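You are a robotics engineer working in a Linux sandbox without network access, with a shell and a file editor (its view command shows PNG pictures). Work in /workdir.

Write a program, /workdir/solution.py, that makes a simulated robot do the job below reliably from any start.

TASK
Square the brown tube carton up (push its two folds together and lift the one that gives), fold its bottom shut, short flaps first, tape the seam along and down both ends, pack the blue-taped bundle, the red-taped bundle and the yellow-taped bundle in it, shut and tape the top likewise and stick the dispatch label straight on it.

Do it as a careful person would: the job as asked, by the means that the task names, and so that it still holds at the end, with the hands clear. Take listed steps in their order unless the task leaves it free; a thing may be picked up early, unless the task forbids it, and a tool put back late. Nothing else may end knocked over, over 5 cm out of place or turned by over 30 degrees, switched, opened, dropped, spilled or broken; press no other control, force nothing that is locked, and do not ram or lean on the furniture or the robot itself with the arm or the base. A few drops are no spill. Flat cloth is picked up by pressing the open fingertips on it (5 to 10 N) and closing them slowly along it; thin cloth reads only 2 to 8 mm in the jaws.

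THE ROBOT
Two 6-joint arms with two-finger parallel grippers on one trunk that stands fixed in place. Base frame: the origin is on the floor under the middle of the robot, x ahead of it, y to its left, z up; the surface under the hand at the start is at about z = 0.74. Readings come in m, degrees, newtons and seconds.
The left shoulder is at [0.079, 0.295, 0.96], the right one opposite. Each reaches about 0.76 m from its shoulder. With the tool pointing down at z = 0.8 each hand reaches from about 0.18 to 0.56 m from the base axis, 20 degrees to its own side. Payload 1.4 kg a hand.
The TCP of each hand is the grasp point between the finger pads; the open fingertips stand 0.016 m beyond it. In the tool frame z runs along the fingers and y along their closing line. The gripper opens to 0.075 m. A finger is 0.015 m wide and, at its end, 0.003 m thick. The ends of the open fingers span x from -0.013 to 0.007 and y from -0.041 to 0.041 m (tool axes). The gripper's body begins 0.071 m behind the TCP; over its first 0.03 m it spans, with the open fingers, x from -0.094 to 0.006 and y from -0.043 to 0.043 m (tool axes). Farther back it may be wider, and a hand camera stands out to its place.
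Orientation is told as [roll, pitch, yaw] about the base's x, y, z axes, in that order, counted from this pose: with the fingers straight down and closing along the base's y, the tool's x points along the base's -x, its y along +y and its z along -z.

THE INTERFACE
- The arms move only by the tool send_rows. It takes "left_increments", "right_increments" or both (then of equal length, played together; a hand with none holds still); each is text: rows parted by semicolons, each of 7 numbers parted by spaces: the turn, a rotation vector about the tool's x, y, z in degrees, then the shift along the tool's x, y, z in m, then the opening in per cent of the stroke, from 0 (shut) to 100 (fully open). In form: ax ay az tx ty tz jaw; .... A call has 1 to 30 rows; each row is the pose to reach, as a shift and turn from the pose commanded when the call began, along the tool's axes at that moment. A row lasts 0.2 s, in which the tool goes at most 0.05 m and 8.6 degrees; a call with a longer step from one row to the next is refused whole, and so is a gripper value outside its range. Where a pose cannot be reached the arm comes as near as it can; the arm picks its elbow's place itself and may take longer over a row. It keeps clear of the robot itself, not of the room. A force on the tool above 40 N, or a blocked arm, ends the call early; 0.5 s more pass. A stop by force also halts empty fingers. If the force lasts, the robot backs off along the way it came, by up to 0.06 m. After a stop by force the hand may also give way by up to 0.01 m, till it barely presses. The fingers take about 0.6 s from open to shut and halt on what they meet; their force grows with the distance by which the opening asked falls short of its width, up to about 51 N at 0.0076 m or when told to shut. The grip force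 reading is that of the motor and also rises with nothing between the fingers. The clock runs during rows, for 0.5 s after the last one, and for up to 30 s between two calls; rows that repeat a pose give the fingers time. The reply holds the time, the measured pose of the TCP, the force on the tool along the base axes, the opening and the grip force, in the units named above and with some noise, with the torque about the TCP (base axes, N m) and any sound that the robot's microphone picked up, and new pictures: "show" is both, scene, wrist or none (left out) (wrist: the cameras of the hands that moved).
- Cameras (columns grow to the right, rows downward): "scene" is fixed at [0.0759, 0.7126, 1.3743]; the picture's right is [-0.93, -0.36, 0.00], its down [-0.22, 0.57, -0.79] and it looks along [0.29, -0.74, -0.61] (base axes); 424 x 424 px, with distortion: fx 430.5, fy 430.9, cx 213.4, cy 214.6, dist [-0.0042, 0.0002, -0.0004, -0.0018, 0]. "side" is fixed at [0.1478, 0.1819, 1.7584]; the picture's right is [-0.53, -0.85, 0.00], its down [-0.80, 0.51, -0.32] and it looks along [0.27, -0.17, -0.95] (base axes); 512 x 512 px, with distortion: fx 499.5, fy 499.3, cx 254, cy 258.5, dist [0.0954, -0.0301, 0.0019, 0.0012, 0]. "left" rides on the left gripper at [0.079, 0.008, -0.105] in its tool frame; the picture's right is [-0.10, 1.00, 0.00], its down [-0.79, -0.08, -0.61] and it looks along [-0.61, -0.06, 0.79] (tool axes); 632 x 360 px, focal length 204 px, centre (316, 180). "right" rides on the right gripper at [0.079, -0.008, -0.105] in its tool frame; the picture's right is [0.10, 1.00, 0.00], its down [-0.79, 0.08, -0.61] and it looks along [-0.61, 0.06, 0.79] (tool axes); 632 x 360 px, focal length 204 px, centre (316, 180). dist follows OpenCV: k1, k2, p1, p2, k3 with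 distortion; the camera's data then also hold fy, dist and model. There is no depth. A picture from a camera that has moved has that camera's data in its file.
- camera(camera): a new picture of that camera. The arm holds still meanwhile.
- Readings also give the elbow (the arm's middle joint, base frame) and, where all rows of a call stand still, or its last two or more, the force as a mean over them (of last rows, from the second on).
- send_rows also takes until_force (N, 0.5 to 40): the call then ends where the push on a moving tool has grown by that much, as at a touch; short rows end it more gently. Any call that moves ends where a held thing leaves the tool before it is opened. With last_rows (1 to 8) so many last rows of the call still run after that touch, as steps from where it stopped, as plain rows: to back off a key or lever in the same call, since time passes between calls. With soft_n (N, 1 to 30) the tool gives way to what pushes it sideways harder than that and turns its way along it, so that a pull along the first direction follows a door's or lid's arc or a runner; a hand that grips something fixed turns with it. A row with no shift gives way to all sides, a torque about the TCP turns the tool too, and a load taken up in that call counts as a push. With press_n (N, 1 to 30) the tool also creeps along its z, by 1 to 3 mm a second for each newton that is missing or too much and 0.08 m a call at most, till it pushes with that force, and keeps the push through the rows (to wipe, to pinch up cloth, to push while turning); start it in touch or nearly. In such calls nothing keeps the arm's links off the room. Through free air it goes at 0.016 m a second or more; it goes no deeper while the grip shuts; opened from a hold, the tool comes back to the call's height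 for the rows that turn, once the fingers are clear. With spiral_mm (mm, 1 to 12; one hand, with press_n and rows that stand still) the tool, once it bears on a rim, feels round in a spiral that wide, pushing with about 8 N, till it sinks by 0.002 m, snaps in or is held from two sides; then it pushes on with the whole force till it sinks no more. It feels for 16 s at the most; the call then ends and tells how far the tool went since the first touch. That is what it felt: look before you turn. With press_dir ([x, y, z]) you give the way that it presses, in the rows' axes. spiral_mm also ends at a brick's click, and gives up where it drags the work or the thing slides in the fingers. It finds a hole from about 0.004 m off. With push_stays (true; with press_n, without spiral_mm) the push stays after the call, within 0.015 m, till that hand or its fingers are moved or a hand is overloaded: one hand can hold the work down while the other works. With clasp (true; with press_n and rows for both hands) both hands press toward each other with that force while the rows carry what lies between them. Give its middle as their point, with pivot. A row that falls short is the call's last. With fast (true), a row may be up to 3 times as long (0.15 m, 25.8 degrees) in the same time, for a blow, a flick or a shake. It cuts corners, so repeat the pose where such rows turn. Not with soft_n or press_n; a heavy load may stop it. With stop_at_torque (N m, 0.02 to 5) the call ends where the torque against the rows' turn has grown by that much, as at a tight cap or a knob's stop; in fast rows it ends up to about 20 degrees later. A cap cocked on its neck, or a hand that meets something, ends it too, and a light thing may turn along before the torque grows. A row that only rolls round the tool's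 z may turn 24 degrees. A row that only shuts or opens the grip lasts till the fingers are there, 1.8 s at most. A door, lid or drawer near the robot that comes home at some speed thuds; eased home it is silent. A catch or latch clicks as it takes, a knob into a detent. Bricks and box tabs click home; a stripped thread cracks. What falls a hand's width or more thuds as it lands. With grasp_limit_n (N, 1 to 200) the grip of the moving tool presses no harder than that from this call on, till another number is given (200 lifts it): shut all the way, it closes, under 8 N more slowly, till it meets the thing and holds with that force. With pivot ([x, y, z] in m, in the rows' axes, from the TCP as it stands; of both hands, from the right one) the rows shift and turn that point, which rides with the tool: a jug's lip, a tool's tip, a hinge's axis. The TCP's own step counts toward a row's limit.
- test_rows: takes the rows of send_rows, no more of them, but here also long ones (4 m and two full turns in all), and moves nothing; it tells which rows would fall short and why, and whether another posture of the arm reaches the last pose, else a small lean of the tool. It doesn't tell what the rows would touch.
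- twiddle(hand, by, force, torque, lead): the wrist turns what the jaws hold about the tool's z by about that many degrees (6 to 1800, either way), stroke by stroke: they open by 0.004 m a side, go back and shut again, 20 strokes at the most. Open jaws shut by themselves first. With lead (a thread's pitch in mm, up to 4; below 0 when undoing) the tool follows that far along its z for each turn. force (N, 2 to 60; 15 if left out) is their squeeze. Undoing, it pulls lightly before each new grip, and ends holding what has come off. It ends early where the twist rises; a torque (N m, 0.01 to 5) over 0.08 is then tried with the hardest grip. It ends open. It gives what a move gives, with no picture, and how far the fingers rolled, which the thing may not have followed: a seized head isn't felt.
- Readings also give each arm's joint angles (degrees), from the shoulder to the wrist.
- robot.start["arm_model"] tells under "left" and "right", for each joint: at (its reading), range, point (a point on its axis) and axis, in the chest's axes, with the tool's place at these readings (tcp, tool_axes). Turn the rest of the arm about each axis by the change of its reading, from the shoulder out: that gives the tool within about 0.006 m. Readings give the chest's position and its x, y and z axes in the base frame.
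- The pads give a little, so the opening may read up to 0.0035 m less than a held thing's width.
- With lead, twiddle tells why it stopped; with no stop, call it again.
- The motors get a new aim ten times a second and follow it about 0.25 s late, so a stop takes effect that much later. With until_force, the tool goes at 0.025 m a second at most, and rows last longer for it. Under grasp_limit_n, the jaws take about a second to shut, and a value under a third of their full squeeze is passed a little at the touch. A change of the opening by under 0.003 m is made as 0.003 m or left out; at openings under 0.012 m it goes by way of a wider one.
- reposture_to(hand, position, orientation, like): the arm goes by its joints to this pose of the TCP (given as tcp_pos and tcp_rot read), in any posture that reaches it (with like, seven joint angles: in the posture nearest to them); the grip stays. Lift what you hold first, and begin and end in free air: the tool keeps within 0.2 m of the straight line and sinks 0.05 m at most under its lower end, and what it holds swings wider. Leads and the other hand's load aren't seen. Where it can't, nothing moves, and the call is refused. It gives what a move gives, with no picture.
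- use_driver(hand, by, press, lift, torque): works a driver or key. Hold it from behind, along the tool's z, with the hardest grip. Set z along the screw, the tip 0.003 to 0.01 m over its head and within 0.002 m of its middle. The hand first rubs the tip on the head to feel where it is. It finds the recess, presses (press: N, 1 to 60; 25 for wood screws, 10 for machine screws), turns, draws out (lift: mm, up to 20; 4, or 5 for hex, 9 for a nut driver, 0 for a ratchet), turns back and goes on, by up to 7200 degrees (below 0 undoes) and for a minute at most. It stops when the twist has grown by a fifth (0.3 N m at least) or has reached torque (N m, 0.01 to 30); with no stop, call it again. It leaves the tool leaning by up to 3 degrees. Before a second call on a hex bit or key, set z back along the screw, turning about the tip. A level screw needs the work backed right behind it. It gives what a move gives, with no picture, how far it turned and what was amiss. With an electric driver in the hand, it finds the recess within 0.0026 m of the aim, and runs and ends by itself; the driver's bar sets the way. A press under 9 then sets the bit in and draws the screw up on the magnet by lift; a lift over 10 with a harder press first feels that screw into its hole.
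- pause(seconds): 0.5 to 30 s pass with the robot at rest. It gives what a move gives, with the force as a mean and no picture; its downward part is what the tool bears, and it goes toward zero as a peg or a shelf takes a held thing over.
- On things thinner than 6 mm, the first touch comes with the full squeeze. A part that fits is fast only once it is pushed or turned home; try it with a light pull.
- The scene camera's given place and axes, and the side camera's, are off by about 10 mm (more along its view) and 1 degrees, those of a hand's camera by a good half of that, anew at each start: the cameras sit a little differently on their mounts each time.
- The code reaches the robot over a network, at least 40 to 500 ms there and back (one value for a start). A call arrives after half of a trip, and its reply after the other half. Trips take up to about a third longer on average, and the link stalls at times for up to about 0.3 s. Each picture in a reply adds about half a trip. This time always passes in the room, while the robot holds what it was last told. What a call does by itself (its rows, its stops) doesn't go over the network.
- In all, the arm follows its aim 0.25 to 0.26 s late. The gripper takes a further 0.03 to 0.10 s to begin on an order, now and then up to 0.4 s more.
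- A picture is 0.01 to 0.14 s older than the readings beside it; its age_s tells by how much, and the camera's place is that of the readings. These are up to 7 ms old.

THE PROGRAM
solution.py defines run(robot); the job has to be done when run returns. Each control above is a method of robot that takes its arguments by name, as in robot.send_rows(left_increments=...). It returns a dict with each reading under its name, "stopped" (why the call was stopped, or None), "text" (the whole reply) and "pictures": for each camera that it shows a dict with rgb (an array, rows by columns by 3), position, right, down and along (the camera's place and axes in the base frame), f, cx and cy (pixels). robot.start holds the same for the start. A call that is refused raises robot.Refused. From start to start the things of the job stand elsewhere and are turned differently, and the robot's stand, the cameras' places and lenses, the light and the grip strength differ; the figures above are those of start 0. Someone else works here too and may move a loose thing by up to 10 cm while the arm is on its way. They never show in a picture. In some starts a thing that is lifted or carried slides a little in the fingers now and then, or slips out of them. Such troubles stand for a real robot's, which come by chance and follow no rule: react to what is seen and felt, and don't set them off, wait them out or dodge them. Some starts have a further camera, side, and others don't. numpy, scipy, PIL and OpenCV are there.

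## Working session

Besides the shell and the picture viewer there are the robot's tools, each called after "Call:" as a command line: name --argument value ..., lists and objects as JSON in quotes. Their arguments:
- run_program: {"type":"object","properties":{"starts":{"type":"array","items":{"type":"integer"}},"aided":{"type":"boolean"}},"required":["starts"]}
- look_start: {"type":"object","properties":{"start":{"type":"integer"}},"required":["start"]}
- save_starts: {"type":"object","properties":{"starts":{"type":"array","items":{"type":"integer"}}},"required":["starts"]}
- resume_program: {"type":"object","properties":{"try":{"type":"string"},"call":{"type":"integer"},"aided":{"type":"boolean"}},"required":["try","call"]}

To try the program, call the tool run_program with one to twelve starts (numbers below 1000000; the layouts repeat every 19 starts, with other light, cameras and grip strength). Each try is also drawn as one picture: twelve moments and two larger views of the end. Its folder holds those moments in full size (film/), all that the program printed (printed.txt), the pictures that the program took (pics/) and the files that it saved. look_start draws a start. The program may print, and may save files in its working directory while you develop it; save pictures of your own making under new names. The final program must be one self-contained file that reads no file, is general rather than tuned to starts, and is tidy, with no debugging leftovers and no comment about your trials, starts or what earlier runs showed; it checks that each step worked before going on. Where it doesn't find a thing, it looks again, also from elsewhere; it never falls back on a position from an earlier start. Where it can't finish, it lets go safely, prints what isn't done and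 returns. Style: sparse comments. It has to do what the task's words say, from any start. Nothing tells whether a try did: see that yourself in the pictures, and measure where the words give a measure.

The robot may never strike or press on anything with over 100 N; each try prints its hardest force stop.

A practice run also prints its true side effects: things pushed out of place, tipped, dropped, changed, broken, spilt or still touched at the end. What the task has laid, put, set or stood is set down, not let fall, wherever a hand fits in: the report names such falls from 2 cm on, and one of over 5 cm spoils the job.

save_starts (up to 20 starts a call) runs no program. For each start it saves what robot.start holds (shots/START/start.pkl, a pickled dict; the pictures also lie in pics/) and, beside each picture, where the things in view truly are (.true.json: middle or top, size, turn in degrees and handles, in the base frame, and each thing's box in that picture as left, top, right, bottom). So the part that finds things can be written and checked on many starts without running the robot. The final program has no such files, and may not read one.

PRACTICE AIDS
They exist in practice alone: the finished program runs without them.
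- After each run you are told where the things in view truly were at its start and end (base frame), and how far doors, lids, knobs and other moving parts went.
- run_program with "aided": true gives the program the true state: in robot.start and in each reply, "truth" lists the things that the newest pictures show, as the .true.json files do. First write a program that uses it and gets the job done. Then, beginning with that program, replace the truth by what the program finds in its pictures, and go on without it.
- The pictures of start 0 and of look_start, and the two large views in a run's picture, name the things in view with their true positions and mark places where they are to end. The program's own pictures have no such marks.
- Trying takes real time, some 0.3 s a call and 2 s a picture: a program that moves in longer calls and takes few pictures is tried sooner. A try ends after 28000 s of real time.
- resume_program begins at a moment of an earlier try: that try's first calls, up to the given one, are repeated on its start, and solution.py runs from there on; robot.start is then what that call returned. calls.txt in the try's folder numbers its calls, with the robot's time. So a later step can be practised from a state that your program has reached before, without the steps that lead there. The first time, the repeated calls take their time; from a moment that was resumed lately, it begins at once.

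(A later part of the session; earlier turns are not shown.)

```bash
cd /workdir; cat src/90_packing.py src/95_run.py | head -c 29500
```

```text
# ---------------------------------------------------------------- turning the carton over

class Turning(Taping):
    @plan(swing=(-35, 10, 50), left_lean=(25, 50, 70), right_lean=(30, 55, 72))
    def shifting(self, carton, goal, c):
        def tip(hand, at, out=0.0):
            k, R = (3, aim(180 + c.swing, c.left_lean)) if hand == "left" else (1, aim(180, c.right_lean))
            return carton.but(at=at).wall(k) @ with_point(TIP, vec(0.004 + out, 0, -0.025), R)

        jaws, on_way = {"left": 0, "right": 90}, carton.at.blend(goal, column(0, 0.33, 0.66, 1))
        arms = [self.stance(hand, tip(hand, on_way, column(0.03, 0, 0, 0.03)), jaws[hand]) for hand in HANDS]
        bulk = carton.but(at=carton.at.blend(goal, column(0.33, 0.66, 1))).bulk()
        return SimpleNamespace(ease=least(self.ease(*arms), self.room(bulk), self.support(bulk) + 25), tip=tip,
                               ready={hand: (tip(hand, carton.at, 0.03), jaws[hand]) for hand in HANDS})

    def shift(self, goal):
        """Slides the shut carton along between one fingertip on its far wall and two on its near wall."""
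        m = self.prepare(self.shifting, goal)
        at = self.carton.at
        on_way = at.blend(goal, np.array([0, *np.linspace(0, 1, 7), 1]))
        pull = 3.0 * self.carton.sealed * unit(goal.p - at.p) * column(0, *[1] * 7, 0)
        self.move(0.06, **{hand: m.tip(hand, at, 0.004) for hand in HANDS})
        self.move(0.05, 20, **{hand: pushing(hand, m.tip(hand, on_way), pull + toward(on_way, y=3 if hand == "left" else -3)) for hand in HANDS})
        self.move(0.05, **{hand: [m.tip(hand, goal), m.tip(hand, goal, 0.03)] for hand in HANDS})
        self.place(self.carton.but(at=goal))
        self.review(HANDS, self.carton.but(at=at))

    @plan(swing=(-20, 10, 50), left_lean=(50, 65, 78), camera=EITHER, right_lean=(40, 55, 68))
    def toppling(self, carton, c):
        foot = carton.wall(3).along(CARD / 2, 0, -carton.height)

        def left(angle, height, out=0.0):
            return with_point(TIP, foot.turned(ry(angle)) @ vec(out, 0, height), foot.R @ aim(180 + c.swing, c.left_lean, 90 * sign(c.camera)))

        def right(angle, out=0.0):
            return with_point(TIP, foot.turned(ry(angle)) @ vec(-0.167 - out, 0, 0.155), foot.R @ ry(0.3 * angle) @ aim(0, c.right_lean))

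        lying = Lying(carton.at.turned(rz(180)).along(y=0.2), 90, OPEN, True)
        lefts = left(column(0, 20, 45, 80, 82), column(0.045, 0.045, 0.15, 0.155, 0.24), column(0.03, 0, 0, 0, 0))
        ease = least(self.ease(self.stance("left", lefts), self.stance("right", right(column(0, 20, 45, 45, 45), column(0.03, 0, 0, 0, 0)), 90)),
                     self.room(Box(foot, (-0.17, -0.125, 0), (0.185, 0.125, 0.17))), self.room(Box(foot, (-0.1, -0.125, 0.1), (0.12, 0.125, 0.25))),
                     self.support(Box(foot, (0, -0.11, 0), (0.185, 0.11, 0))) + 5)
        return SimpleNamespace(ease=ease, left=left, right=right, lying=lying, ready={"left": (left(0, 0.045, 0.03), 0), "right": (right(0, 0.03), 90)})

    def topple(self):
        """The right hand tips the carton over; the left first stops its foot, then catches it and lets it down."""
        m, upright = self.prepare(self.toppling), self.carton
        first = vec(0, 5, 10, 15, 20)
        self.move(0.05, left=m.left(0, 0.045, 0.003), right=m.right(0, 0.004))
        self.move(0.05, left=m.left(first, 0.045), right=m.right(first))
        self.move(0.12, left=[m.left(20, 0.045, 0.02), m.left(45, 0.15)])
        self.move(0.05, right=m.right(vec(25, 30, 35, 40, 45)))
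        self.move(0.06, left=[m.left(vec(55, 65), 0.15), m.left(vec(72, 80), 0.155), m.left(82, 0.24)])
        self.place(m.lying)
        self.review(HANDS, upright)

    def lay_down(self):
        carton = self.carton

        def uses(at):
            lying = Lying(at.turned(rz(180)).along(y=0.2), 90, OPEN, True)
            return [(self.toppling, carton.but(at=at)), (self.grasping, lying, "right")]

        ease = min(self.best(*use).ease for use in uses(carton.at))
        if ease < 10:
            goal, better = self.best_spot(lambda at: uses(at) + [(self.shifting, carton, at)], x=(0.3, 0.43, 0.6), y=(-0.32, -0.13, 0.1), yaw=(140, 178, 215))
            if better > ease + 5:
                return self.shift(goal)
        self.topple()

    def turn_over(self):
        self.persist(lambda: isinstance(self.carton, Lying), self.lay_down)


# ---------------------------------------------------------------- packing

# The hand's way in: along and across the carton, its height over the table, its tilt across and its share of the lean.
WAY_IN = np.array([(-0.015, 0, 0.265, 0, 1), (-0.015, 0, 0.225, 0, 1), (0.004, 0, 0.215, 0, 0.75), (0.002, 0, 0.185, 0, 0), (0, 0, 0.13, 0, 0),
                   (0, 0.02, 0.09, 8, 0), (0, 0.044, 0.055, 17, 0), (0, 0.044, 0.036, 17, 0)])


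class Packing(Turning):
    @plan(lean=(10, 20, 24))
    def packing(self, carton, c):
        def put(slot, along, across, height, tilt, share):
            return carton.at @ Pose(vec(along, slot * across, height), rx(slot * tilt) @ aim(180, share * c.lean))

        arms = [self.stance("left", put(slot, *way.T[..., None])) for slot, way in ((1, WAY_IN[[0, 2, 3, 7]]), (-1, WAY_IN[6:]))]
        return SimpleNamespace(ease=least(*map(self.ease, arms)), put=put, ready={"left": (put(0, *WAY_IN[0]), 0)})

    def put_in(self, bundle, slot):
        if self.best(self.taking, self.at[bundle.name], bundle, lean=(0, 0, 0)).ease < 5:
            self.park(bundle)
        self.lift(bundle, self.taking, bundle, lean=(0, 0, 0))
        m, meant = self.prepare(self.packing), self.grips[bundle.name]
        self.check_grip(bundle, "left")
        way = (m.put(slot, *WAY_IN.T) @ meant.inv() @ self.grips[bundle.name]).listed()
        self.move(0.06, left=way[:-1])
        self.set_down(bundle, way[-1], 62)
        self.move(0.1, left=[way[-1].along(z=-0.04), m.put(0, 0, 0, vec(0.14, 0.2, 0.245), 0, vec(0, 0.25, 0.75))])
        if not self.shows_inside(bundle):
            self.look_for(bundle)
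            raise Trouble("the %s is not in the carton" % bundle.name)
        self.packed.append(bundle.name)

    def shows_inside(self, bundle):
        points = self.carton.at @ vec(*np.meshgrid(np.arange(-0.1, 0.1, 0.005), np.arange(-0.075, 0.076, 0.005)), 0.035)
        return (evidence(self.shoot("left"), bundle.colour, points) > 0.3).sum() > 6

    def pack(self):
        self.packed = []
        for bundle, slot in zip(BUNDLES, (1, -1, 0)):
            self.persist(lambda: bundle.name in self.packed, lambda: self.put_in(bundle, slot))


# ---------------------------------------------------------------- labelling

LABEL_BALLS = np.array([(x, y, LABEL_HEIGHT - 0.008 - 0.35 * (x + 0.045), 0.016) for x in (-0.02, 0.01, 0.04) for y in (-0.024, 0, 0.024)])
NIPPED = vec(0.012 - LABEL_HALF[0], 0, 0)


class Labelling(Packing):
    @plan(swing=(-35, 0, 35, 8), lean=(58, 70, 80), camera=EITHER, end=EITHER, along=(-0.04, 0, 0.04, 8), pad_yaw=(-180, 0, 180, 0), pad_lean=(5, 35, 65))
    def labelling(self, carton, hand, c):
        place = carton.frame @ Pose(vec(c.along, 0.038, CARD / 2), rz(90 + 90 * sign(c.end)))

        def grip(lean, ahead=0.0, up=0.0):
            return with_point(TIP, NIPPED + vec(ahead, 0, up), aim(c.swing, lean, 90 * sign(c.camera)))

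        def taken(back=0.0, up=0.0):
            return self.at[LABEL.name] @ grip(c.lean, -back, LABEL_HEIGHT + up)

        def laid(ahead, up, slid=Pose()):
            return place @ slid.inv() @ grip(c.lean - 5, ahead - 0.005, up)

        def pad(up):
            return place @ with_point(TIP, vec(0.025, 0, up), aim(c.pad_yaw, c.pad_lean))

        taking = self.stance(hand, taken(column(0.035, 0, 0.04), column(0.01, 0, 0.07)), 35)
        laying = self.stance(hand, laid(column(0.02, 0, -0.04), column(0.09, 0.006, 0.025)))
        ease = least(self.ease(taking, avoid=[carton.bulk()], without=[LABEL.name]), 10 + laying.gap(carton.bulk(), FINGERS),
                     self.ease(laying, self.stance(OTHER[hand], pad(column(0.11, 0, 0)), 30)))
        return SimpleNamespace(ease=ease, grip=grip, taken=taken, laid=laid, pad=pad, place=place, ready={hand: (taken(0.035, 0.01), 35)})

    def label_shows(self, views, at):
        """The fit of a label that lies flat at about this pose, or None."""
        fit = adjust(lambda v: LABEL.shapes(at @ spot(*v, z=-LABEL_HEIGHT)), (0, 0, 0), (0.01, 0.01, 5), views, (20, 10, 5, 3))
        return fit if fit.share > 0.5 and fit.matched > 20 else None

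    def label_in_hand(self, hand, flat):
        """How the drooping label is shifted and turned in the fingers."""
        def sheet(v):
            at = flat @ spot(*v[:3], z=0) @ Pose(NIPPED, ry(v[3]) @ rx(v[4]))
            edges = [at @ vec(x, vec(-1, 1) * LABEL_HALF[1], -v[5] * x * x) for x in np.linspace(-0.012, 0.102, 4)]
            return [("white", [np.vstack(pair) for pair in zip(edges, edges[1:])])]

        other = OTHER[hand]
        self.peer(other, flat.p, slope=(45, 70, 89), distance=(0.17, 0.22, 0.4), avoid=self.wary(0.03))
        fit = adjust(sheet, (0, 0, 0, 0, 0, 1), (0.004, 0.004, 5, 8, 6, 1), self.views_of_load(hand, other), (20, 10, 5, 3))
        return spot(*fit.values[:3], z=0) if fit.share > 0.6 and fit.matched > 20 else Pose()

    def take_label(self, hand, m):
        self.stand_by(m)
        if not self.check(LABEL, hand):
            return False
        self.exact(**{hand: m.taken()})
        self.grip(hand, 0)
        self.move(0.06, **{hand: m.taken(vec(0.01, 0.04, 0.05), vec(0.015, 0.07, 0.12))})
        self.hold(hand, m.grip(m.c.lean, up=LABEL_HEIGHT), LABEL_BALLS)
        if self.label_shows(self.views_of_load(hand, hand), self.at[LABEL.name].moved(z=LABEL_HEIGHT)):
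            self.hold(hand)
            return False
        self.label = "in hand"
        return True

    def lay_label(self, hand, m):
        """One hand lays the label down, far end first, and lets go of it once the other presses on it."""
        other = OTHER[hand]
        self.go(hand, m.laid(0.02, 0.09), 0.15)
        self.grip(other, 30)
        slid = self.label_in_hand(hand, self.tool(hand) @ m.grip(90).inv())
        self.go(other, m.pad(0.11))
        self.inspect(HANDS)
        m = self.suited(self.labelling, self.carton, hand, m.c)
        self.label = "laid"
        self.hold(hand)
        self.move(0.04, **{hand: m.laid(vec(0.02, 0.017, 0.012, 0.006, 0), vec(0.09, 0.06, 0.04, 0.02, 0.006), slid)})
        self.move(0.06, **{other: [m.pad(0.03), m.pad(0.004), pushing(other, m.pad(0), -5 * UP)]})
        self.grip(hand, 20)
        self.move(0.04, **{hand: m.laid(vec(-0.025, -0.04), vec(0.012, 0.025), slid)})
        self.move(0.06, **{other: [m.pad(0.003), m.pad(0.09)]})
        self.rest(other, hand)

    def advance_label(self):
        carton = self.carton
        if self.label == "laid":
            return self.wipe(carton.frame @ self.label_place)
        if self.label == "on feeder":
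            self.labeller = max(HANDS, key=lambda hand: self.best(self.labelling, carton, hand).ease)
        hand, m = self.labeller, self.best(self.labelling, carton, self.labeller, **self.label_grip)
        if self.label == "on feeder" and m.ease < 5:
            for hand in HANDS:
                goal, ease = self.best_spot(lambda at: [(self.labelling, carton.but(at=at), hand), (self.shifting, carton, at)],
                                            x=(0.3, carton.at.p[0], 0.6), y=(-0.3, carton.at.p[1], 0.25), yaw=(100, carton.at.yaw % 360, 200))
                if ease > m.ease + 5:
                    return self.shift(goal)
        if self.label == "in hand" or self.take_label(self.labeller, m):
            self.label_grip = {name: getattr(m.c, name) for name in ("swing", "lean", "camera")}
            self.label_place = carton.frame.inv() @ m.place
            self.lay_label(self.labeller, m)

    def stick(self):
        self.label, self.label_grip = "on feeder", {}
        self.persist(lambda: self.label == "rubbed down", self.advance_label, 8)
        place = self.carton.frame @ self.label_place
        self.rest("left")
        self.peer("right", place.p, slope=(50, 75, 89), avoid=self.wary(0.03))
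        fit = self.label_shows(self.shoot("right", *self.fixed), place)
        if not fit or abs(fit.values[2]) > 8:
            raise Trouble("the label does not lie straight on the carton")

    @plan(turn=(-25, 0, 25), end=EITHER, lean=(-10, 15, 45), hold_at=(-0.1, 0, 0.1, 1), hold_yaw=(-180, 0, 180, 0), hold_lean=(10, 45, 65))
    def wiping(self, carton, hand, place, c):
        def pad(along, up):
            return place @ with_point(TIP, vec(along * sign(c.end), 0, up), aim(90 - 90 * sign(c.end) + c.turn, c.lean))

        def steady(up):
            return carton.frame @ with_point(TIP, vec(c.hold_at, -0.068, up), aim(c.hold_yaw, c.hold_lean))

        arms = self.stance(hand, pad(column(0.05, 0.05, -0.05), column(0.05, 0, 0)), 75), self.stance(OTHER[hand], steady(column(0.05, 0, 0)))
        return SimpleNamespace(ease=self.ease(*arms), pad=pad, steady=steady, ready={hand: (pad(0.045, 0.05), 25), OTHER[hand]: (steady(0.05), 0)})

    def wipe(self, place):
        """One hand steadies the carton while the other rubs the label down."""
        hand = max(HANDS, key=lambda hand: self.best(self.wiping, self.carton, hand, place).ease)
        other, m = OTHER[hand], self.best(self.wiping, self.carton, hand, place)
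        self.stand_by(m)
        self.move(0.08, **{other: [m.steady(0.006), pushing(other, m.steady(0.002), -15 * UP)]})
        for jaw in (25, 70):
            self.move(0.08, jaw={hand: jaw}, **{hand: [m.pad(0.048, 0.015), m.pad(0.048, 0.003)]})
            self.move(0.05, **{hand: [pushing(hand, m.pad(vec(0.048, -0.052), 0), -4 * UP), m.pad(-0.052, 0.015)]})
        self.move(0.08, **{hand: m.pad(0.045, 0.05), other: [m.steady(0.006), m.steady(0.05)]})
        self.label = "rubbed down"

    def gun_at_home(self):
        far, turned = self.at[GUN.name].gap(self.homes[GUN.name]) if GUN.name in self.homes else (0, 0)
        return far < 0.025 and turned < 12

    def finish(self):
        self.persist(self.gun_at_home, lambda: self.turn_gun(self.homes[GUN.name]))
        self.rest()

    def give_up(self):
        for step in (self.free_hands, self.finish):
            try:
                step()
            except (Trouble, self.robot.Refused):
                pass


# ---------------------------------------------------------------- the job

def run(robot):
    job = Labelling(robot)
    steps = [("find the things", job.survey), ("clear the work place", job.clear_table), ("square the carton up", job.square_up),
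             ("stand it bottom up", job.stand_up), ("shut and tape the bottom", job.close), ("turn the carton over", job.turn_over),
             ("stand it top up", lambda: job.stand_up(job.packing)), ("pack the bundles", job.pack), ("shut and tape the top", job.close),
             ("stick the label on", job.stick), ("put the tape gun back", job.finish)]
    for k, (_, step) in enumerate(steps):
        try:
            step()
        except (Trouble, robot.Refused) as trouble:
            print("Not done: %s. Reason: %s." % ("; ".join(name for name, _ in steps[k:]), trouble))
            return job.give_up()
 sideways (067 rolled back).
```

```bash
cd /workdir; cat src/40_sight.py src/60_looking.py | head -c 29900
```

```text
# ---------------------------------------------------------------- sight

CARD_COLOUR = vec(166, 136, 98)
TINTS = {
    "card": lambda r, g, b, s: np.minimum((r - b) / s - 0.055, 0.33 - (r - b) / s) / 0.06,
    "white": lambda r, g, b, s: np.minimum((b - 125) / 50, (0.09 - np.abs(r - b) / s) / 0.03),
    "orange": lambda r, g, b, s: np.minimum((r - b) / s - 0.22, (r - g) / s - 0.085) / 0.05,
    "red": lambda r, g, b, s: np.minimum((r - g) / s - 0.1, (r - g - 2.5 * (g - b)) / s - 0.02) / 0.05,
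    "yellow": lambda r, g, b, s: np.minimum((g - b - 1.3 * (r - g)) / s - 0.025, (r - b) / s - 0.065) / 0.03,
    "green": lambda r, g, b, s: np.minimum((g - r) / s - 0.006, (g - b) / s + 0.004) / 0.016,
    "blue": lambda r, g, b, s: ((b - r) / s - 0.13) / 0.08,
}


def slab(pose, low, high):
    return pose @ np.array([(x, y, z) for x in (low[0], high[0]) for y in (low[1], high[1]) for z in (low[2], high[2])])


def drum(pose, radius, low, high, sides=20):
    turns = np.arange(sides) * 360 / sides
    return pose @ np.vstack([vec(radius * cos(turns), radius * sin(turns), z) for z in (low, high)])


def gripper_solids(width):
    """The gripper as its own camera sees it, in tool axes."""
    finger = np.array([(0.007, -0.002, 0.017), (-0.01, -0.002, 0.017), (0.007, 0.004, 0.017), (0.006, 0.013, -0.02),
                       (0.006, -0.002, -0.07), (0.006, 0.024, -0.058), (0.006, 0.02, -0.072), (-0.055, -0.002, -0.052)])
    return [(finger + vec(0, width / 2, 0)) * vec(1, side, 1) for side in (1, -1)] + [
        slab(Pose(), (-0.09, -0.046, -0.12), (0.007, 0.046, -0.063))]


def pick(image, spots, outside=0.0):
    spots = np.float32(spots)
    return cv2.remap(image, spots[..., 0], spots[..., 1], cv2.INTER_LINEAR, borderValue=outside)


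class View:
    """A picture, the place of its camera, and what hides things in it."""

    def __init__(self, camera, picture, readings, widths):
        self.camera, self.raw, self.readings, self.widths = camera, picture["rgb"], readings, widths
        u, _, v = np.linalg.svd(np.column_stack([picture["right"], picture["down"], picture["along"]]))
        self.pose = self.given = Pose(picture["position"], u @ v)
        self.mount = readings[camera].inv() @ self.given if camera in HANDS else None
        self.focal = vec(picture["f"], picture.get("fy", picture["f"]))
        self.centre = vec(picture["cx"], picture["cy"]) - 0.5
        self.dist = picture.get("dist")
        self.size = self.raw.shape[:2]

    def develop(self, gain, balls, boxes, solids):
        self.rgb, self.tints = np.float32(self.raw * gain), {}
        rows, columns = np.mgrid[1.5:self.size[0]:4, 1.5:self.size[1]:4]
        rays = unit(vec((columns - self.centre[0]) / self.focal[0], (rows - self.centre[1]) / self.focal[1], 1)) @ self.pose.R.T
        offsets = balls[:, :3] - self.pose.p
        along = rays @ offsets.T
        front = np.where((along > 0) & (norm(offsets) ** 2 - along ** 2 < balls[:, 3] ** 2), along, 9).min(-1)
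        for box in boxes:
            front = np.minimum(front, box.hit(self.pose.p, rays))
        front[self.paint(solids, 4) > 0] = 0
        self.front = cv2.erode(np.float32(front), np.ones((3, 3), np.uint8))

    def project(self, points, pose=None):
        pose = pose or self.pose
        local = (points - pose.p) @ pose.R
        xy = local[..., :2] / np.maximum(local[..., 2:], 0.005)
        if self.dist is not None:
            k1, k2, p1, p2, k3 = self.dist
            x, y = xy[..., 0], xy[..., 1]
            r = np.minimum(x * x + y * y, 0.7)
            grow = 1 + r * (k1 + r * (k2 + r * k3))
            xy = vec(x * grow + 2 * p1 * x * y + p2 * (r + 2 * x * x), y * grow + p1 * (r + 2 * y * y) + 2 * p2 * x * y)
        return xy * self.focal + self.centre

    def depth(self, points):
        return (points - self.pose.p) @ self.pose.R[:, 2]

    def sees(self, points):
        spots = self.project(points)
        inside = ((spots > 3) & (spots < vec(*self.size[::-1]) - 4)).all(-1) & (self.depth(points) > 0.02)
        cells = np.where(inside[..., None], spots // 4, 0).astype(int)
        return inside & (norm(points - self.pose.p) < self.front[cells[..., 1], cells[..., 0]] + 0.01)

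    def paint(self, solids, shrink=1):
        mask = np.zeros([math.ceil((n - (shrink - 1) / 2) / shrink) for n in self.size], np.uint8)
        for solid in solids:
            depth = self.depth(solid) - 0.01
            if (depth < 0).any():
                cuts = [a + (b - a) * da / (da - db) for a, da in zip(solid, depth) for b, db in zip(solid, depth) if da > 0 > db]
                solid = np.array([*solid[depth > 0], *cuts])
            if len(solid):
                spots = (self.project(solid) + 0.5) / shrink - 0.5
                cv2.fillConvexPoly(mask, cv2.convexHull(np.int32(spots * 16)), 1, shift=4)
        return mask

    def tint(self, colour):
        """For each pixel, how surely it has that colour."""
        if colour not in self.tints:
            r, g, b = np.moveaxis(cv2.GaussianBlur(self.rgb, (0, 0), 0.7), -1, 0)
            self.tints[colour] = np.float32(np.clip(TINTS.get(colour, colour)(r, g, b, r + g + b + 30), 0, 1))
        return self.tints[colour]


def evidence(views, colour, points):
    """For an array of points, from -1 to 1: how surely the cameras see that colour there."""
    total = weights = 0
    for view in views:
        rays = points - view.pose.p
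        weight = view.sees(points) * np.abs(rays[..., 2]) / norm(rays) ** 3
        total = total + weight * (2 * pick(view.tint(colour), view.project(points)) - 1)
        weights = weights + weight
    return total / (weights + 0.05)


CELL = 0.005
PLAN = vec(*np.meshgrid(np.arange(0, 1.0, CELL), np.arange(-0.85, 0.85, CELL), indexing="ij"), 0)


def find(views, probes, yaws, allowed=True):
    """The place on the table, and its score, where some probes (colour, x, y, z, weight) fit best."""
    pad, (rows, columns) = 80, PLAN.shape[:2]
    maps = {key: np.pad(np.float32(evidence(views, key[0], PLAN + UP * (TABLE + key[1]))), pad)
            for key in {(colour, z) for colour, _, _, z, _ in probes}}
    best = (-np.inf, None)
    for yaw in yaws:
        total = np.where(allowed, np.zeros((rows, columns), np.float32), -np.inf)
        for colour, x, y, z, weight in probes:
            i, j = np.round(rz(yaw)[:2, :2] @ (x, y) / CELL).astype(int) + pad
            total += weight * maps[colour, z][i:i + rows, j:j + columns]
        total = cv2.blur(np.maximum(total, -1000), (3, 3))
        if total.max() > best[0]:
            best = total.max(), (*PLAN[np.unravel_index(total.argmax(), total.shape)][:2], yaw)
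    return np.array(best[1]), best[0] / sum(abs(probe[4]) for probe in probes)


def outline(view, solids, step=4.0):
    """Points on the outline of some convex solids: two corners, the share between them, and the outward normal."""
    first, found = 0, []
    for solid in solids:
        spots, ahead = view.project(solid), np.flatnonzero(view.depth(solid) > 0.012)
        if len(ahead) > 2:
            hull = ahead[cv2.convexHull(np.float32(spots[ahead]), returnPoints=False).ravel()]
            for i, j in zip(hull, np.roll(hull, -1)):
                along = spots[j] - spots[i]
                length = math.hypot(*along)
                count = min(int(length / step + 0.6), 100)
                found += [(first + i, first + j, (k + 0.5) / count, along[1] / length, -along[0] / length) for k in range(count)]
        first += len(solid)
    found = np.array(found).reshape(-1, 5)
    if not len(found):
        return found
    points = between(np.vstack(solids), found)
    covered = pick(view.paint(solids), (view.project(points) + 2.5 * found[:, 3:])[None])[0] > 0
    return found[view.sees(points) & ~covered]


def between(corners, samples):
    a, b = corners[samples[:, 0].astype(int)], corners[samples[:, 1].astype(int)]
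    return a + samples[:, 2:3] * (b - a)


def seek(view, colour, spots, normals, reach):
    """How far along each normal the colour ends, and how clearly."""
    t = np.arange(-reach - 3, reach + 3.01, 0.5)
    profile = pick(view.tint(colour), spots[:, None] + t[:, None] * normals[:, None], np.nan)
    side = 6 if reach > 5 else 4
    step = np.nan_to_num(cv2.filter2D(profile, -1, np.float32([[1] * side + [0] + [-1] * side]) / side)[:, 6:-6])
    best = (step * (1 - 0.3 * (t[6:-6] / reach) ** 2)).argmax(1)
    shift, clear = t[6:-6][best], step[np.arange(len(best)), best]
    t = np.arange(-2.5, 2.51, 0.5)
    colours = pick(view.rgb, spots[:, None] + (shift[:, None] + t)[..., None] * normals[:, None])
    inner, outer = colours[:, :2].mean(1), colours[:, -2:].mean(1)
    share = np.einsum("ntc,nc->nt", colours - outer[:, None], inner - outer) / (((inner - outer) ** 2).sum(1)[:, None] + 1)
    return shift + 0.5 * (np.clip(share, 0, 1).sum(1) - len(t) / 2), clear


def adjust(model, start, spread, views, reaches=(16, 8, 4, 3), cameras=None, usual=None):
    """Fits a model's outlines to pictures. model(values) gives (colour, solids) pairs, cameras(values) the views' poses."""
    spread = np.array(spread, float)
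    start, x = (np.array(start, float), np.zeros(len(start))) if usual is None else (usual, (start - usual) / spread)
    poses_at = lambda x: cameras(start + x * spread) if cameras else [view.pose for view in views]
    for reach in reaches:
        marks, tried = [], np.zeros(len(views))
        shapes = model(start + x * spread)
        for k, (view, pose) in enumerate(zip(views, poses_at(x))):
            view.pose = pose
            for n, (colour, solids) in enumerate(shapes):
                samples = outline(view, solids)
                if len(samples):
                    spots = view.project(between(np.vstack(solids), samples))
                    shift, clear = seek(view, colour, spots, samples[:, 3:], reach)
                    marks.append((k, n, samples[clear > 0.4], ((spots * samples[:, 3:]).sum(1) + shift)[clear > 0.4]))
                    tried[k] += len(samples)

        def misses(x):
            corners, poses = [np.vstack(solids) for _, solids in model(start + x * spread)], poses_at(x)
            return np.concatenate([np.zeros(0)] + [(views[k].project(between(corners[n], samples), poses[k]) * samples[:, 3:]).sum(1)
                                                   - edge for k, n, samples, edge in marks])

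        miss = misses(x)
        slope = np.column_stack([(misses(x + d) - miss) / 0.001 for d in 0.001 * np.eye(len(x))])
        change = np.zeros(len(x))
        for scale in np.geomspace(reach, max(reach / 6, 1.0), 8):
            weight = 1 / (1 + ((miss + slope @ change) / scale) ** 2) ** 2 / (3 * scale) ** 2
            normal = slope.T @ (slope * weight[:, None]) + np.eye(len(x))
            change = -np.linalg.solve(normal, slope.T @ (weight * miss) + x)
        x = x + change
    owners = np.array([k for k, _, samples, _ in marks for _ in samples], int)
    matched = np.bincount(owners[np.abs(misses(x)) < 2.5], minlength=len(views))
    return SimpleNamespace(values=start + x * spread, doubt=np.sqrt(np.diag(np.linalg.inv(normal))) * spread,
                           matched=matched.sum(), share=matched.sum() / max(tried.sum(), 1), shares=(matched + 3) / (tried + 4))


def overlap(views, colour, solids):
    """How much more of a model's silhouette lies on its colour than off it."""
    total = 0.0
    for view in views:
        shown = view.front > norm(np.vstack(solids).mean(0) - view.pose.p)
        total += ((2 * view.tint(colour)[1::4, 1::4][:len(shown), :shown.shape[1]] - 1) * shown * view.paint(solids, 4)).sum()
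    return total


# ---------------------------------------------------------------- looking

REST = {"left": Pose((0.27, 0.4, 1.0), aim(15, 10)), "right": Pose((0.27, -0.4, 1.0), aim(-15, 10))}
LOW_DOWN = Box(Pose(), (-1, -1, 0), (2, 1, 0.86))
NEAR_ZONE = [LOW_DOWN, Box(Pose(), (0.49, -1, 0), (2, 1, 2)), Box(Pose(), (-1, 0.5, 0), (2, 1, 2)), Box(Pose(), (-1, -1, 0), (2, -0.56, 2))]
OFFSET_SPREAD = vec(1, 1, 1, 3, 3, 3)
MOUNT_SPREAD, STAND_SPREAD = vec(0.004, 0.004, 0.004, 0.6, 0.6, 0.6), vec(0.008, 0.008, 0.015, 1, 1, 1)


class Eyes(Arms):
    def __init__(self, robot):
        super().__init__(robot)
        self.cameras = list(robot.start["pictures"])
        self.fixed = [camera for camera in self.cameras if camera not in HANDS]
        self.fix = {camera: np.zeros(6) for camera in self.cameras}
        self.gain = {camera: np.ones(3) for camera in self.cameras}
        self.first_views = [self.view(camera, picture) for camera, picture in robot.start["pictures"].items()]
        self.mount = {view.camera: view.mount for view in self.first_views}
        self.at = {}

    def view(self, camera, picture):
        view = View(camera, picture, {hand: self.reading(hand) for hand in HANDS}, {hand: self.width(hand) for hand in HANDS})
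        return self.develop(view)

    def develop(self, view):
        balls, solids = [], []
        view.pose = view.given @ nudge(self.fix[view.camera])
        for hand in HANDS:
            q = self.true_joints(hand, view.readings[hand])
            arm = Stance(hand, q, 100 * view.widths[hand] / STROKE, self.held[hand])
            balls.append(np.column_stack([arm.centres, arm.radii])[GRIPPER if hand == view.camera else 0:])
            if hand == view.camera:
                view.pose = tool_at(hand, q) @ view.mount @ nudge(self.fix[hand])
                solids = [view.pose @ (view.mount.inv() @ solid) for solid in gripper_solids(view.widths[hand])]
        view.develop(self.gain[view.camera], np.vstack(balls), TRUNK, solids)
        return view

    def shoot(self, *cameras):
        views = []
        for camera in cameras:
            reply = self.robot.camera(camera=camera)
            self.reply = {**self.reply, **reply}
            views.append(self.view(camera, reply["pictures"][camera]))
        return views

    def eye_pose(self, hand, target, bearing, slope, distance, roll, above=17.0):
        """The tool's pose from which its camera sees the target clear of the fingers."""
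        R = aim(bearing, 90 - slope, roll + 90) @ rx(-above)
        return Pose(target, R).along(0, distance * sin(above), -distance * cos(above)) @ self.mount[hand].inv()

    def reach(self, hand, pose):
        try:
            self.go(hand, pose)
        except Trouble:
            return False
        return True

    def peer(self, hand, target, bearing=None, slope=(35, 60, 89), distance=(0.2, 0.27, 0.5), avoid=()):
        """Takes the hand where its camera sees the target well."""
        here, other = self.aimed_joints(hand), self.stance(OTHER[hand])
        ahead = heading(target - ROOT[hand])

        def score(c):
            arm = self.stance(hand, self.eye_pose(hand, target, c.bearing, c.slope, c.distance, c.roll), self.jaw[hand], self.held[hand])
            room = np.minimum(self.ease(arm, beside=other, avoid=[TABLE_TOP, *self.boxes.get("carton", ()), *avoid]), 45)
            return [room - 0.004 * norm((arm.q - here) * SWEEP)]

        c = search(score, 35, bearing=bearing or (ahead - 120, ahead, ahead + 120, 1), slope=slope, distance=distance, roll=(-180, 0, 180, 0))
        return c.ease > 6 and self.reach(hand, self.eye_pose(hand, target, c.bearing, c.slope, c.distance, c.roll))

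    def note(self, thing, values):
        self.at[thing.name] = spot(*values[:3])
        self.boxes[thing.name] = thing.boxes(self.at[thing.name])

    def spy(self, thing, views, near=None):
        """The thing's place on the table as these views show it, or None."""
        allowed = True if near is None else norm((PLAN - near)[..., :2]) < 0.16
        for box in self.boxes.get(GUN.name, ()) if thing is not GUN else ():
            allowed = allowed & (box.distance(PLAN + UP * (TABLE + 0.02)) > 0.04)
        values, score = find(views, thing.probes, thing.yaws, allowed)
        if score < thing.least:
            return None
        fit = adjust(lambda v: thing.shapes(spot(*v)), values, (0.02, 0.02, 6), views, (8, 4, 3))
        return fit.values if fit.matched > 12 else values

    def sweep(self):
        """Views of the table all round, from close to the robot."""
        for bearing in (0, 40, -40):
            for hand in HANDS:
                target = ROOT[hand] * vec(1, 0.7, 0) + vec(0.45 * cos(bearing), 0.45 * sin(bearing), TABLE)
                if self.peer(hand, target, slope=(35, 50, 80), distance=(0.3, 0.45, 0.6), avoid=NEAR_ZONE):
                    yield self.shoot(hand, *self.fixed)

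    # ------------------------------------------------------------ calibration

    def telling_poses(self, hand, target, count):
        """Postures that look at the target and differ enough to tell each joint's offset from the camera's own."""
        rng = np.random.default_rng(2)
        draws = rng.uniform((-180, 40, 0.22, -180), (180, 88, 0.5, 180), (12000, 4))
        arm = self.stance(hand, self.eye_pose(hand, target, *draws.T), self.jaw[hand])
        q = arm.q[self.ease(arm, beside=self.stance(OTHER[hand]), avoid=NEAR_ZONE) > 15]
        tool, points, axes = forward(hand, q)
        eye = tool @ self.mount[hand]
        shifts = np.radians(np.cross(axes, eye.p[:, None] - points)) @ eye.R / 0.002
        effects = np.concatenate([shifts, axes @ eye.R / 0.4], -1) * OFFSET_SPREAD[:, None]
        effects = np.concatenate([effects, np.tile(np.diag(MOUNT_SPREAD / vec(*[0.002] * 3, *[0.4] * 3)), (len(q), 1, 1))], 1)
        known, chosen = np.eye(12), []
        for _ in range(min(count, len(q))):
            best = np.linalg.slogdet(known + effects @ flip(effects))[1].argmax()
            known = known + effects[best] @ effects[best].T
            chosen.append(q[best])
        here = self.aimed_joints(hand)
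        while chosen:
            here = chosen.pop(np.argmin([norm((q - here) * SWEEP) for q in chosen]))
            yield tool_at(hand, here)

    def tune(self, views, things, reaches):
        """Fits the joints' offsets, the cameras' places and the things' places to the views, all at once."""
        places = np.ravel([(*self.at[thing.name].p[:2], self.at[thing.name].yaw) for thing in things])
        begun = np.concatenate([*self.offset.values(), *self.fix.values(), places])
        spread = np.concatenate([OFFSET_SPREAD] * 2 + [MOUNT_SPREAD if camera in HANDS else STAND_SPREAD for camera in self.cameras]
                                + [(0.03, 0.03, 6)] * len(things))
        count = 12 + 6 * len(self.cameras)
        joints = [self.true_joints(v.camera, v.readings[v.camera]) - self.offset[v.camera] if v.mount else None for v in views]

        def cameras(values):
            parts = values[:count].reshape(-1, 6)
            offset, fix = dict(zip(HANDS, parts)), {camera: nudge(part) for camera, part in zip(self.cameras, parts[2:])}
            return [(tool_at(v.camera, q + offset[v.camera]) @ v.mount if v.mount else v.given) @ fix[v.camera] for v, q in zip(views, joints)]

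        def model(values):
            return [shape for thing, place in zip(things, values[count:].reshape(-1, 3)) for shape in thing.shapes(spot(*place))]

        fit = adjust(model, begun, spread, views, reaches, cameras, usual=np.append(np.zeros(count), places))
        parts = fit.values[:count].reshape(-1, 6)
        self.offset, self.fix = dict(zip(HANDS, parts)), dict(zip(self.cameras, parts[2:]))
        for thing, place in zip(things, fit.values[count:].reshape(-1, 3)):
            self.note(thing, place)
        for view in views:
            self.develop(view)
        return fit

    def balance(self, views):
        """Scales each camera's colours so that the carton has its usual colour."""
        points = self.at["carton"] @ vec(*np.meshgrid(np.linspace(-0.08, 0.24, 9), np.linspace(-0.09, 0.09, 6)), 0.009)
        for camera in self.cameras:
            colours = np.vstack([np.zeros((0, 3))] + [pick(v.raw, v.project(points))[v.sees(points)] for v in views if v.camera == camera])
            if len(colours) > 15:
                self.gain[camera] = CARD_COLOUR / np.median(colours, 0)
        for view in views:
            self.develop(view)

    def calibrate(self):
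        """The flat carton serves as the target: its outline from many postures tells where the hands truly are."""
        views, sweep = self.first_views, self.sweep()
        for _ in range(4):
            place, score = find(views, FLAT.probes, FLAT.yaws)
            while score < 0.3:
                views = next(sweep, None)
                if views is None:
                    raise Trouble("the carton is nowhere to be seen")
                place, score = find(views, FLAT.probes, FLAT.yaws)
            self.note(FLAT, place)
            views = []
            for hand in HANDS:
                self.go(OTHER[hand], REST[OTHER[hand]])
                views += self.shoot(*self.fixed)
                for pose in self.telling_poses(hand, self.at["carton"] @ vec(0.08, 0, 0), 9):
                    if self.reach(hand, pose):
                        views += self.shoot(hand)
            views += self.shoot(*self.fixed)
            self.note(FLAT, find(views, FLAT.probes, FLAT.yaws)[0])
            self.tune(views, [FLAT], (32, 20, 10))
            self.balance(views)
            fit = self.tune(views, [FLAT], (10, 5, 3))
            if (fit.shares > 0.5).mean() > 0.85:
                return views
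            views = views[-6:]
        raise Trouble("the cameras' pictures of the carton do not agree")

    def map_table(self, views):
        """The table reaches as far as the colour round the carton does, and a green bench may go on from it.

        Walls may stand along the table's remote sides."""
        hue = lambda r, g, b, s: vec(r - b, 2 * g - r - b) / s[..., None]
        cells = PLAN + UP * TABLE
        away = self.boxes["carton"][0].distance(cells.reshape(-1, 3)).reshape(PLAN.shape[:2])
        near = cells[(away > 0.015) & (away < 0.05)][None]
        colours = np.vstack([pick(v.rgb, v.project(near))[v.sees(near)] for v in views])
        usual = np.median(hue(*colours.T, colours.sum(1) + 30), 0)
        alike = evidence(views, lambda *rgbs: (0.045 - norm(hue(*rgbs) - usual)) / 0.015, cells) > 0.3
        parts = cv2.connectedComponents(cv2.morphologyEx(np.uint8(alike | (away < 0.02)), cv2.MORPH_OPEN, np.ones((4, 4))))[1]
        top = cells[parts == parts.flat[away.argmin()]]
        yaws = np.arange(-45, 45, 0.5) + wrap(self.at["carton"].yaw + 90)
        bounds = np.array([np.percentile(top @ rz(yaw), (0.1, 99.9), axis=0) for yaw in yaws])
        best = np.prod(np.diff(bounds, axis=1)[:, 0, :2], 1).argmin()
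        self.table = Box(Pose(R=rz(yaws[best])), bounds[best, 0] - UP, bounds[best, 1] + UP)
        surface = (self.table.distance(cells) < 0.01) | (evidence(views, "green", cells) > 0.3)
        surface = cv2.morphologyEx(np.uint8(surface), cv2.MORPH_CLOSE, np.ones((4, 4)))
        self.footing = CELL * (cv2.distanceTransform(surface, cv2.DIST_L2, 3) - cv2.distanceTransform(1 - surface, cv2.DIST_L2, 3))
        self.boxes["walls"] = []
        for k in range(4):
            side = self.table.pose.turned(rz(90 * k)).along(self.table.half[k % 2])
            if max((side.inv() @ root)[0] for root in ROOT.values()) < -0.25:
                self.boxes["walls"].append(Box(side, (-0.02, -2, -1), (1, 2, 1)))

    def survey(self):
        self.boxes["near zone"] = NEAR_ZONE
        views, sweep = self.calibrate(), self.sweep()
        things = [GUN, *BUNDLES, LABEL, LEAFLET]
        while True:
            for thing in things:
                place = None if thing.name in self.at else self.spy(thing, views)
                if place is not None:
                    self.note(thing, place)
            missing = [thing.name for thing in things if thing.name not in self.at]
            more = next(sweep, None) if missing else None
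            if more is None:
                break
            views += more
        if set(missing) - {"leaflet"}:
            raise Trouble("not found: " + ", ".join(missing))
        self.tune(views, [FLAT, GUN, LABEL], (5, 3))
        self.go("left", REST["left"])
        self.map_table(views + self.shoot("left"))
        del self.boxes["near zone"]
```

```bash
cd /workdir; cat dev/runner.py | head -c 7000; cat go.py | head -c 2500; cat lg sm.py | head -c 3000
```

```text
import traceback, os
def sp(P): return "(%.3f %.3f %.1f)" % (*P.p[:2], P.yaw)
def sc(c): return "%s%s c%.0f f%s" % (type(c).__name__[0], sp(c.at), c.corner, np.round(c.flaps).astype(int))
def tru(name):
    t = TRUTH.get(name); return "" if not t else "true(%.3f %.3f %.3f %.1f)" % (*t["centre"], t["yaw"])
BEFORE = {}
def changes():
    out = []
    for n, t in sorted(TRUTH.items()):
        if "now" in t and "back wall" not in n and "right wall" not in n: k, v = "".join(w[0] for w in n.split()[3:5]), np.array([t["now"]]); lim = 1.5
        elif "yaw" in t and "inside" not in n and "leaflet" not in n: k, v = n.split()[-1][:3] if "bundle" not in n else n[0], np.array([*np.multiply(t["centre"], 1000), 2 * t["yaw"]]); lim = 2
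        else: continue
        if k not in BEFORE or np.abs(BEFORE[k] - v).max() > lim:
            BEFORE[k] = v; out.append(k + ("%.0f" % v[0] if len(v) == 1 else "(%.0f %.0f %.0f %.0f)" % (*v[:3], v[3] / 2)))
    return " ".join(out)
def overlay(name, views, shapes):
    ims = []
    for v in views:
        im = np.uint8(np.clip(v.rgb[..., ::-1], 0, 255)).copy()
        for col, sol in shapes:
            s = outline(v, sol)
            if len(s):
                for p in v.project(between(np.vstack(sol), s)): cv2.circle(im, tuple(np.round(p).astype(int)), 1, (0, 255, 0), -1)
        ims.append(cv2.resize(im, None, fx=360 / im.shape[0], fy=360 / im.shape[0]))
    cv2.imwrite(name + ".jpg", np.hstack(ims))
def instrument(job, robot):
    cls = type(job); last = {}
    def wrap_(name, before=None, after=None):
        f = getattr(cls, name)
        def g(self, *a, **k):
            if before: before(name, a, k)
            t = time.process_time()
            try: r = f(self, *a, **k)
            except Trouble as e:
                if not getattr(e, "seen", 0): log("%4d  TROUBLE in %s: %s" % (robot.n, name, str(e)[:60])); e.seen = 1
                raise
            if after: after(name, a, r, time.process_time() - t)
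            return r
        setattr(cls, name, g)
    def checkpoint(name, a, k):
        log("%4d %s %s  t=%.0f" % (robot.n, name.upper(), " ".join(sp(x) if isinstance(x, Pose) else getattr(x, "name", str(x)[:20]) for x in a), robot.t))
        save("ck_%d.pkl" % robot.n, state_of(job))
    def shot(name, a, r, t): last.setdefault("v", []).extend(r)
    def fresh(name, a, k): last["v"] = []
    def fitted(name, a, r, t): last["fit"] = r; last.setdefault("shares", []).append(float(round(r.share, 2)))
    def seen(name, a, r, t):
        log("%4d   %s %s %s share %s n %d %s" % (robot.n, name, r, sc(job.carton), last.pop("shares")[-8:], last["fit"].matched, tru("brown tube carton")))
        overlay("o_%04d" % robot.n, last["v"][-4:], job.carton.shapes()); save("v_%d.pkl" % robot.n, plain(last["v"]))
    def checked(name, a, r, t):
        n = {"label": "dispatch label", "tape gun": "blue tape gun"}.get(a[0].name, a[0].name.replace(" ", "-taped "))
        log("%4d   %s %s %s %s %s" % (robot.n, name, a[0].name, r, sp(job.at[a[0].name]), tru(n)))
        overlay("o_%04d" % robot.n, last["v"][-4:], a[0].shapes(job.at[a[0].name]))
    def gripped(name, a, r, t):
        th = a[0]; at = job.tool(th.hand) @ job.grips[th.name].inv(); n = {"tape gun": "blue tape gun"}.get(th.name, th.name.replace(" ", "-taped "))
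        log("%4d   grip %s %s share %.2f n %d est %s %s tilt %s" % (robot.n, th.name, np.round(r.values * (1000, 1000, 1000, 1, 1, 1), 1), r.share, r.matched, np.round(at @ vec(0, 0, 0.029 if th is GUN else 0.0175), 3), tru(n), TRUTH.get(n, {}).get("tilt")))
        overlay("o_%04d" % robot.n, last["v"][-4:], th.shapes(at))
    def result(name, a, r, t): log("%4d   %s %s" % (robot.n, name, sp(r) if isinstance(r, Pose) else (np.round(r.values, 3), round(r.share, 2)) if hasattr(r, "values") else r), tru("dispatch label") if "label" in name else "")
    wrap_("check_grip", fresh, gripped)
    for name in ("tape_shows", "shows_inside", "label_shows", "label_in_hand"): wrap_(name, None, result)
    def planned(name, a, r, t): log("%4d   plan %s %.0f [%s] %.1fs" % (robot.n, a[0].__name__, r.ease, " ".join("%s=%.3g" % kv for kv in vars(r.c).items() if kv[0] != "ease"), t))
    def spotted(name, a, r, t): log("%4d   spot %s %.0f %.1fs" % (robot.n, sp(r[0]), r[1], t))
    send = cls.send
    def told(self, rows, **o):
        count = len(next(iter(rows.values()))); step = CHUNK or count
        for i in range(0, count, step):
            try: send(self, {h: r[i:i + step] for h, r in rows.items()}, **o, **(dict(show=SHOW) if CHUNK and SHOW and not last.get("going") else {}))
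            finally:
                for th in (GUN, *BUNDLES):
                    t = TRUTH.get({"tape gun": "blue tape gun"}.get(th.name, th.name.replace(" ", "-taped ")))
                    if th.name not in self.grips or not t or t["n"] != robot.n: last.pop(th.name, 0) if th.name not in self.grips else 0; continue
                    p = 1000 * (self.tool(th.hand).inv() @ np.array(t["centre"])); w = 1000 * self.width(th.hand)
                    p0, w0 = last.setdefault(th.name, (p, w))
                    if 1.5 < abs(w - w0) < 12 or w < 10: log("%4d   SLID %s %s w%.1f -> %s w%.1f" % (robot.n, th.name, p0.round(), w0, p.round(), w)); last[th.name] = (p, w)
                if VERBOSE and not last.get("going"):
                    log("%4d     " % robot.n + " ".join("%s%s f%s w%.1f" % (h[0].upper(), "[%.0f %.0f %.1f]" % tuple(1000 * (self.tool(h) @ TIP)), np.round(self.felt(h), 1), 1000 * self.width(h)) for h in rows),
                        changes())
    cls.send = told; go = cls.go
    def going(self, *a, **k):
        last["going"] = 1
        try: go(self, *a, **k)
        finally: last["going"] = 0
    cls.go = going
    for name in CHECKPOINTS:
        if hasattr(cls, name): wrap_(name, checkpoint)
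    def surveyed(name, a, r, t): log("  ".join("%s %s" % (n, sp(p)) for n, p in job.at.items()))
    def keep(name, a, r, t): save("v_survey.pkl", plain(a[0]))
    def spied(name, a, r, t): save("v_survey.pkl", plain(a[1])) if "footing" not in vars(job) and a[0] is LEAFLET or a[0].name not in job.at and r is None else 0
    wrap_("survey", None, surveyed); wrap_("map_table", None, keep); wrap_("spy", None, spied); wrap_("shoot", None, shot); wrap_("fit", None, fitted); wrap_("inspect", fresh, seen); wrap_("locate", fresh, seen)
    wrap_("check", fresh, checked); wrap_("best", None, planned); wrap_("best_spot", None, spotted); wrap_("go"); wrap_("stand_by"); wrap_("move")
CHECKPOINTS = "survey park open_up slide crack square stand crease fold fold_near turn_gun tape shift topple put_in stick take_label lay_label wipe free_hands drag finish".split()
def run(robot):
    robot = Spy(robot, FIRST); job = JOB(robot)
    if STATE: job.__dict__.update(unpack(pickle.loads(zlib.decompress(base64.b64decode(STATE)))))
    instrument(job, robot); t = time.process_time()
    try:
        for stage in STAGES:
            log("%4d == %s" % (robot.n, stage)); save("ck_%d.pkl" % robo"""go.py 'stage;stage' [TRY CALL]: builds a dev solution.py"""
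import os,sys,glob,base64,zlib,re,py_compile
sys.argv[1]=sys.argv[1].replace('ALL','survey;clear_table;square_up;stand_up;close;turn_over;job.stand_up(job.packing);pack;close;stick;finish')
for k in range(12,0,-1): sys.argv[1]=sys.argv[1].replace('FROM%d'%k,';'.join('survey;clear_table;square_up;stand_up;close;turn_over;job.stand_up(job.packing);pack;close;stick;finish'.split(';')[k:]))
src=''.join(open(f).read() for f in sorted(glob.glob('src/*.py'))); job=re.findall(r'^class (\w+)',src,re.M)[-1]
state,first='',0
if len(sys.argv)>2: first=int(sys.argv[3]); state=base64.b64encode(zlib.compress(open(glob.glob('runs/%s/**/ck_%d.pkl'%(sys.argv[2],first),recursive=True)[0],'rb').read())).decode()
open('solution.py','w').write(src+open('dev/dev.py').read()+open('dev/runner.py').read()+'VERBOSE=%s\nCHUNK=%s\nSHOW=%r\n'%(os.environ.get('V',1),os.environ.get('CHUNK',0),os.environ.get('SHOW',''))+'JOB=%s\nSTAGES=%r\nFIRST=%d\nSTATE=%r\n'%(job,sys.argv[1].split(';'),first,state))
py_compile.compile('solution.py',doraise=True)
#!/bin/bash
# lg [run] [grep-v pattern] : log of a run
d=${1:+runs/$1}; d=${d:-$(ls -dt runs/* | head -1)}; grep -v "${2:-^$}" $d/log.txt | cut -c1-${W:-200}
"""sm.py BATCH: one paragraph per run"""
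import sys,glob,re,os
for d in sorted(glob.glob('runs/%s*'%sys.argv[1]),key=lambda d:(len(d),d)):
    if not os.path.exists(d+'/log.txt'): continue
    out=[]
    for l in open(d+'/log.txt'):
        l=l.rstrip(); m=re.match(r' *(\d+) +([A-Z_]{3,}) ?(.*)',l)
        if m and m[2] not in ('TROUBLE','END','SLID'): out.append(m[2].lower()[:6]+('@'+m[1] if m[2] in('TAPE','STICK','CRACK','STAND','SHIFT','TOPPLE','FOLD','SLIDE','SQUARE') else ''))
        elif m: out.append('[%s %s %s]'%(m[1],m[2][0],re.sub(r'^in | +(?= )','',m[3])[:70]))
        elif re.match(r' *<\d+ ',l):
            t=re.sub(r'heard: ((rip|snap)(, )?)+$','',l.split('> ',1)[1])
            if t.strip(): out.append('<%s %s>'%(l.split()[0][1:],t[:70]))
        elif 'tape_shows False' in l or 'shows_inside False' in l: out.append('!'+l.split()[1])
    s=' '.join(x for x in out if x not in('survey','open_u','free_h','fold_n','drag')); s=re.sub(r'\b(\w+)( \1\b)+',lambda m:'%s*%d'%(m[1],len(m[0].split())),s)
    print(d.split('start')[-1]+':',s[:int(os.environ.get('W',900))],'|',open(d+'/printed.txt').read().strip()[-200:])
```

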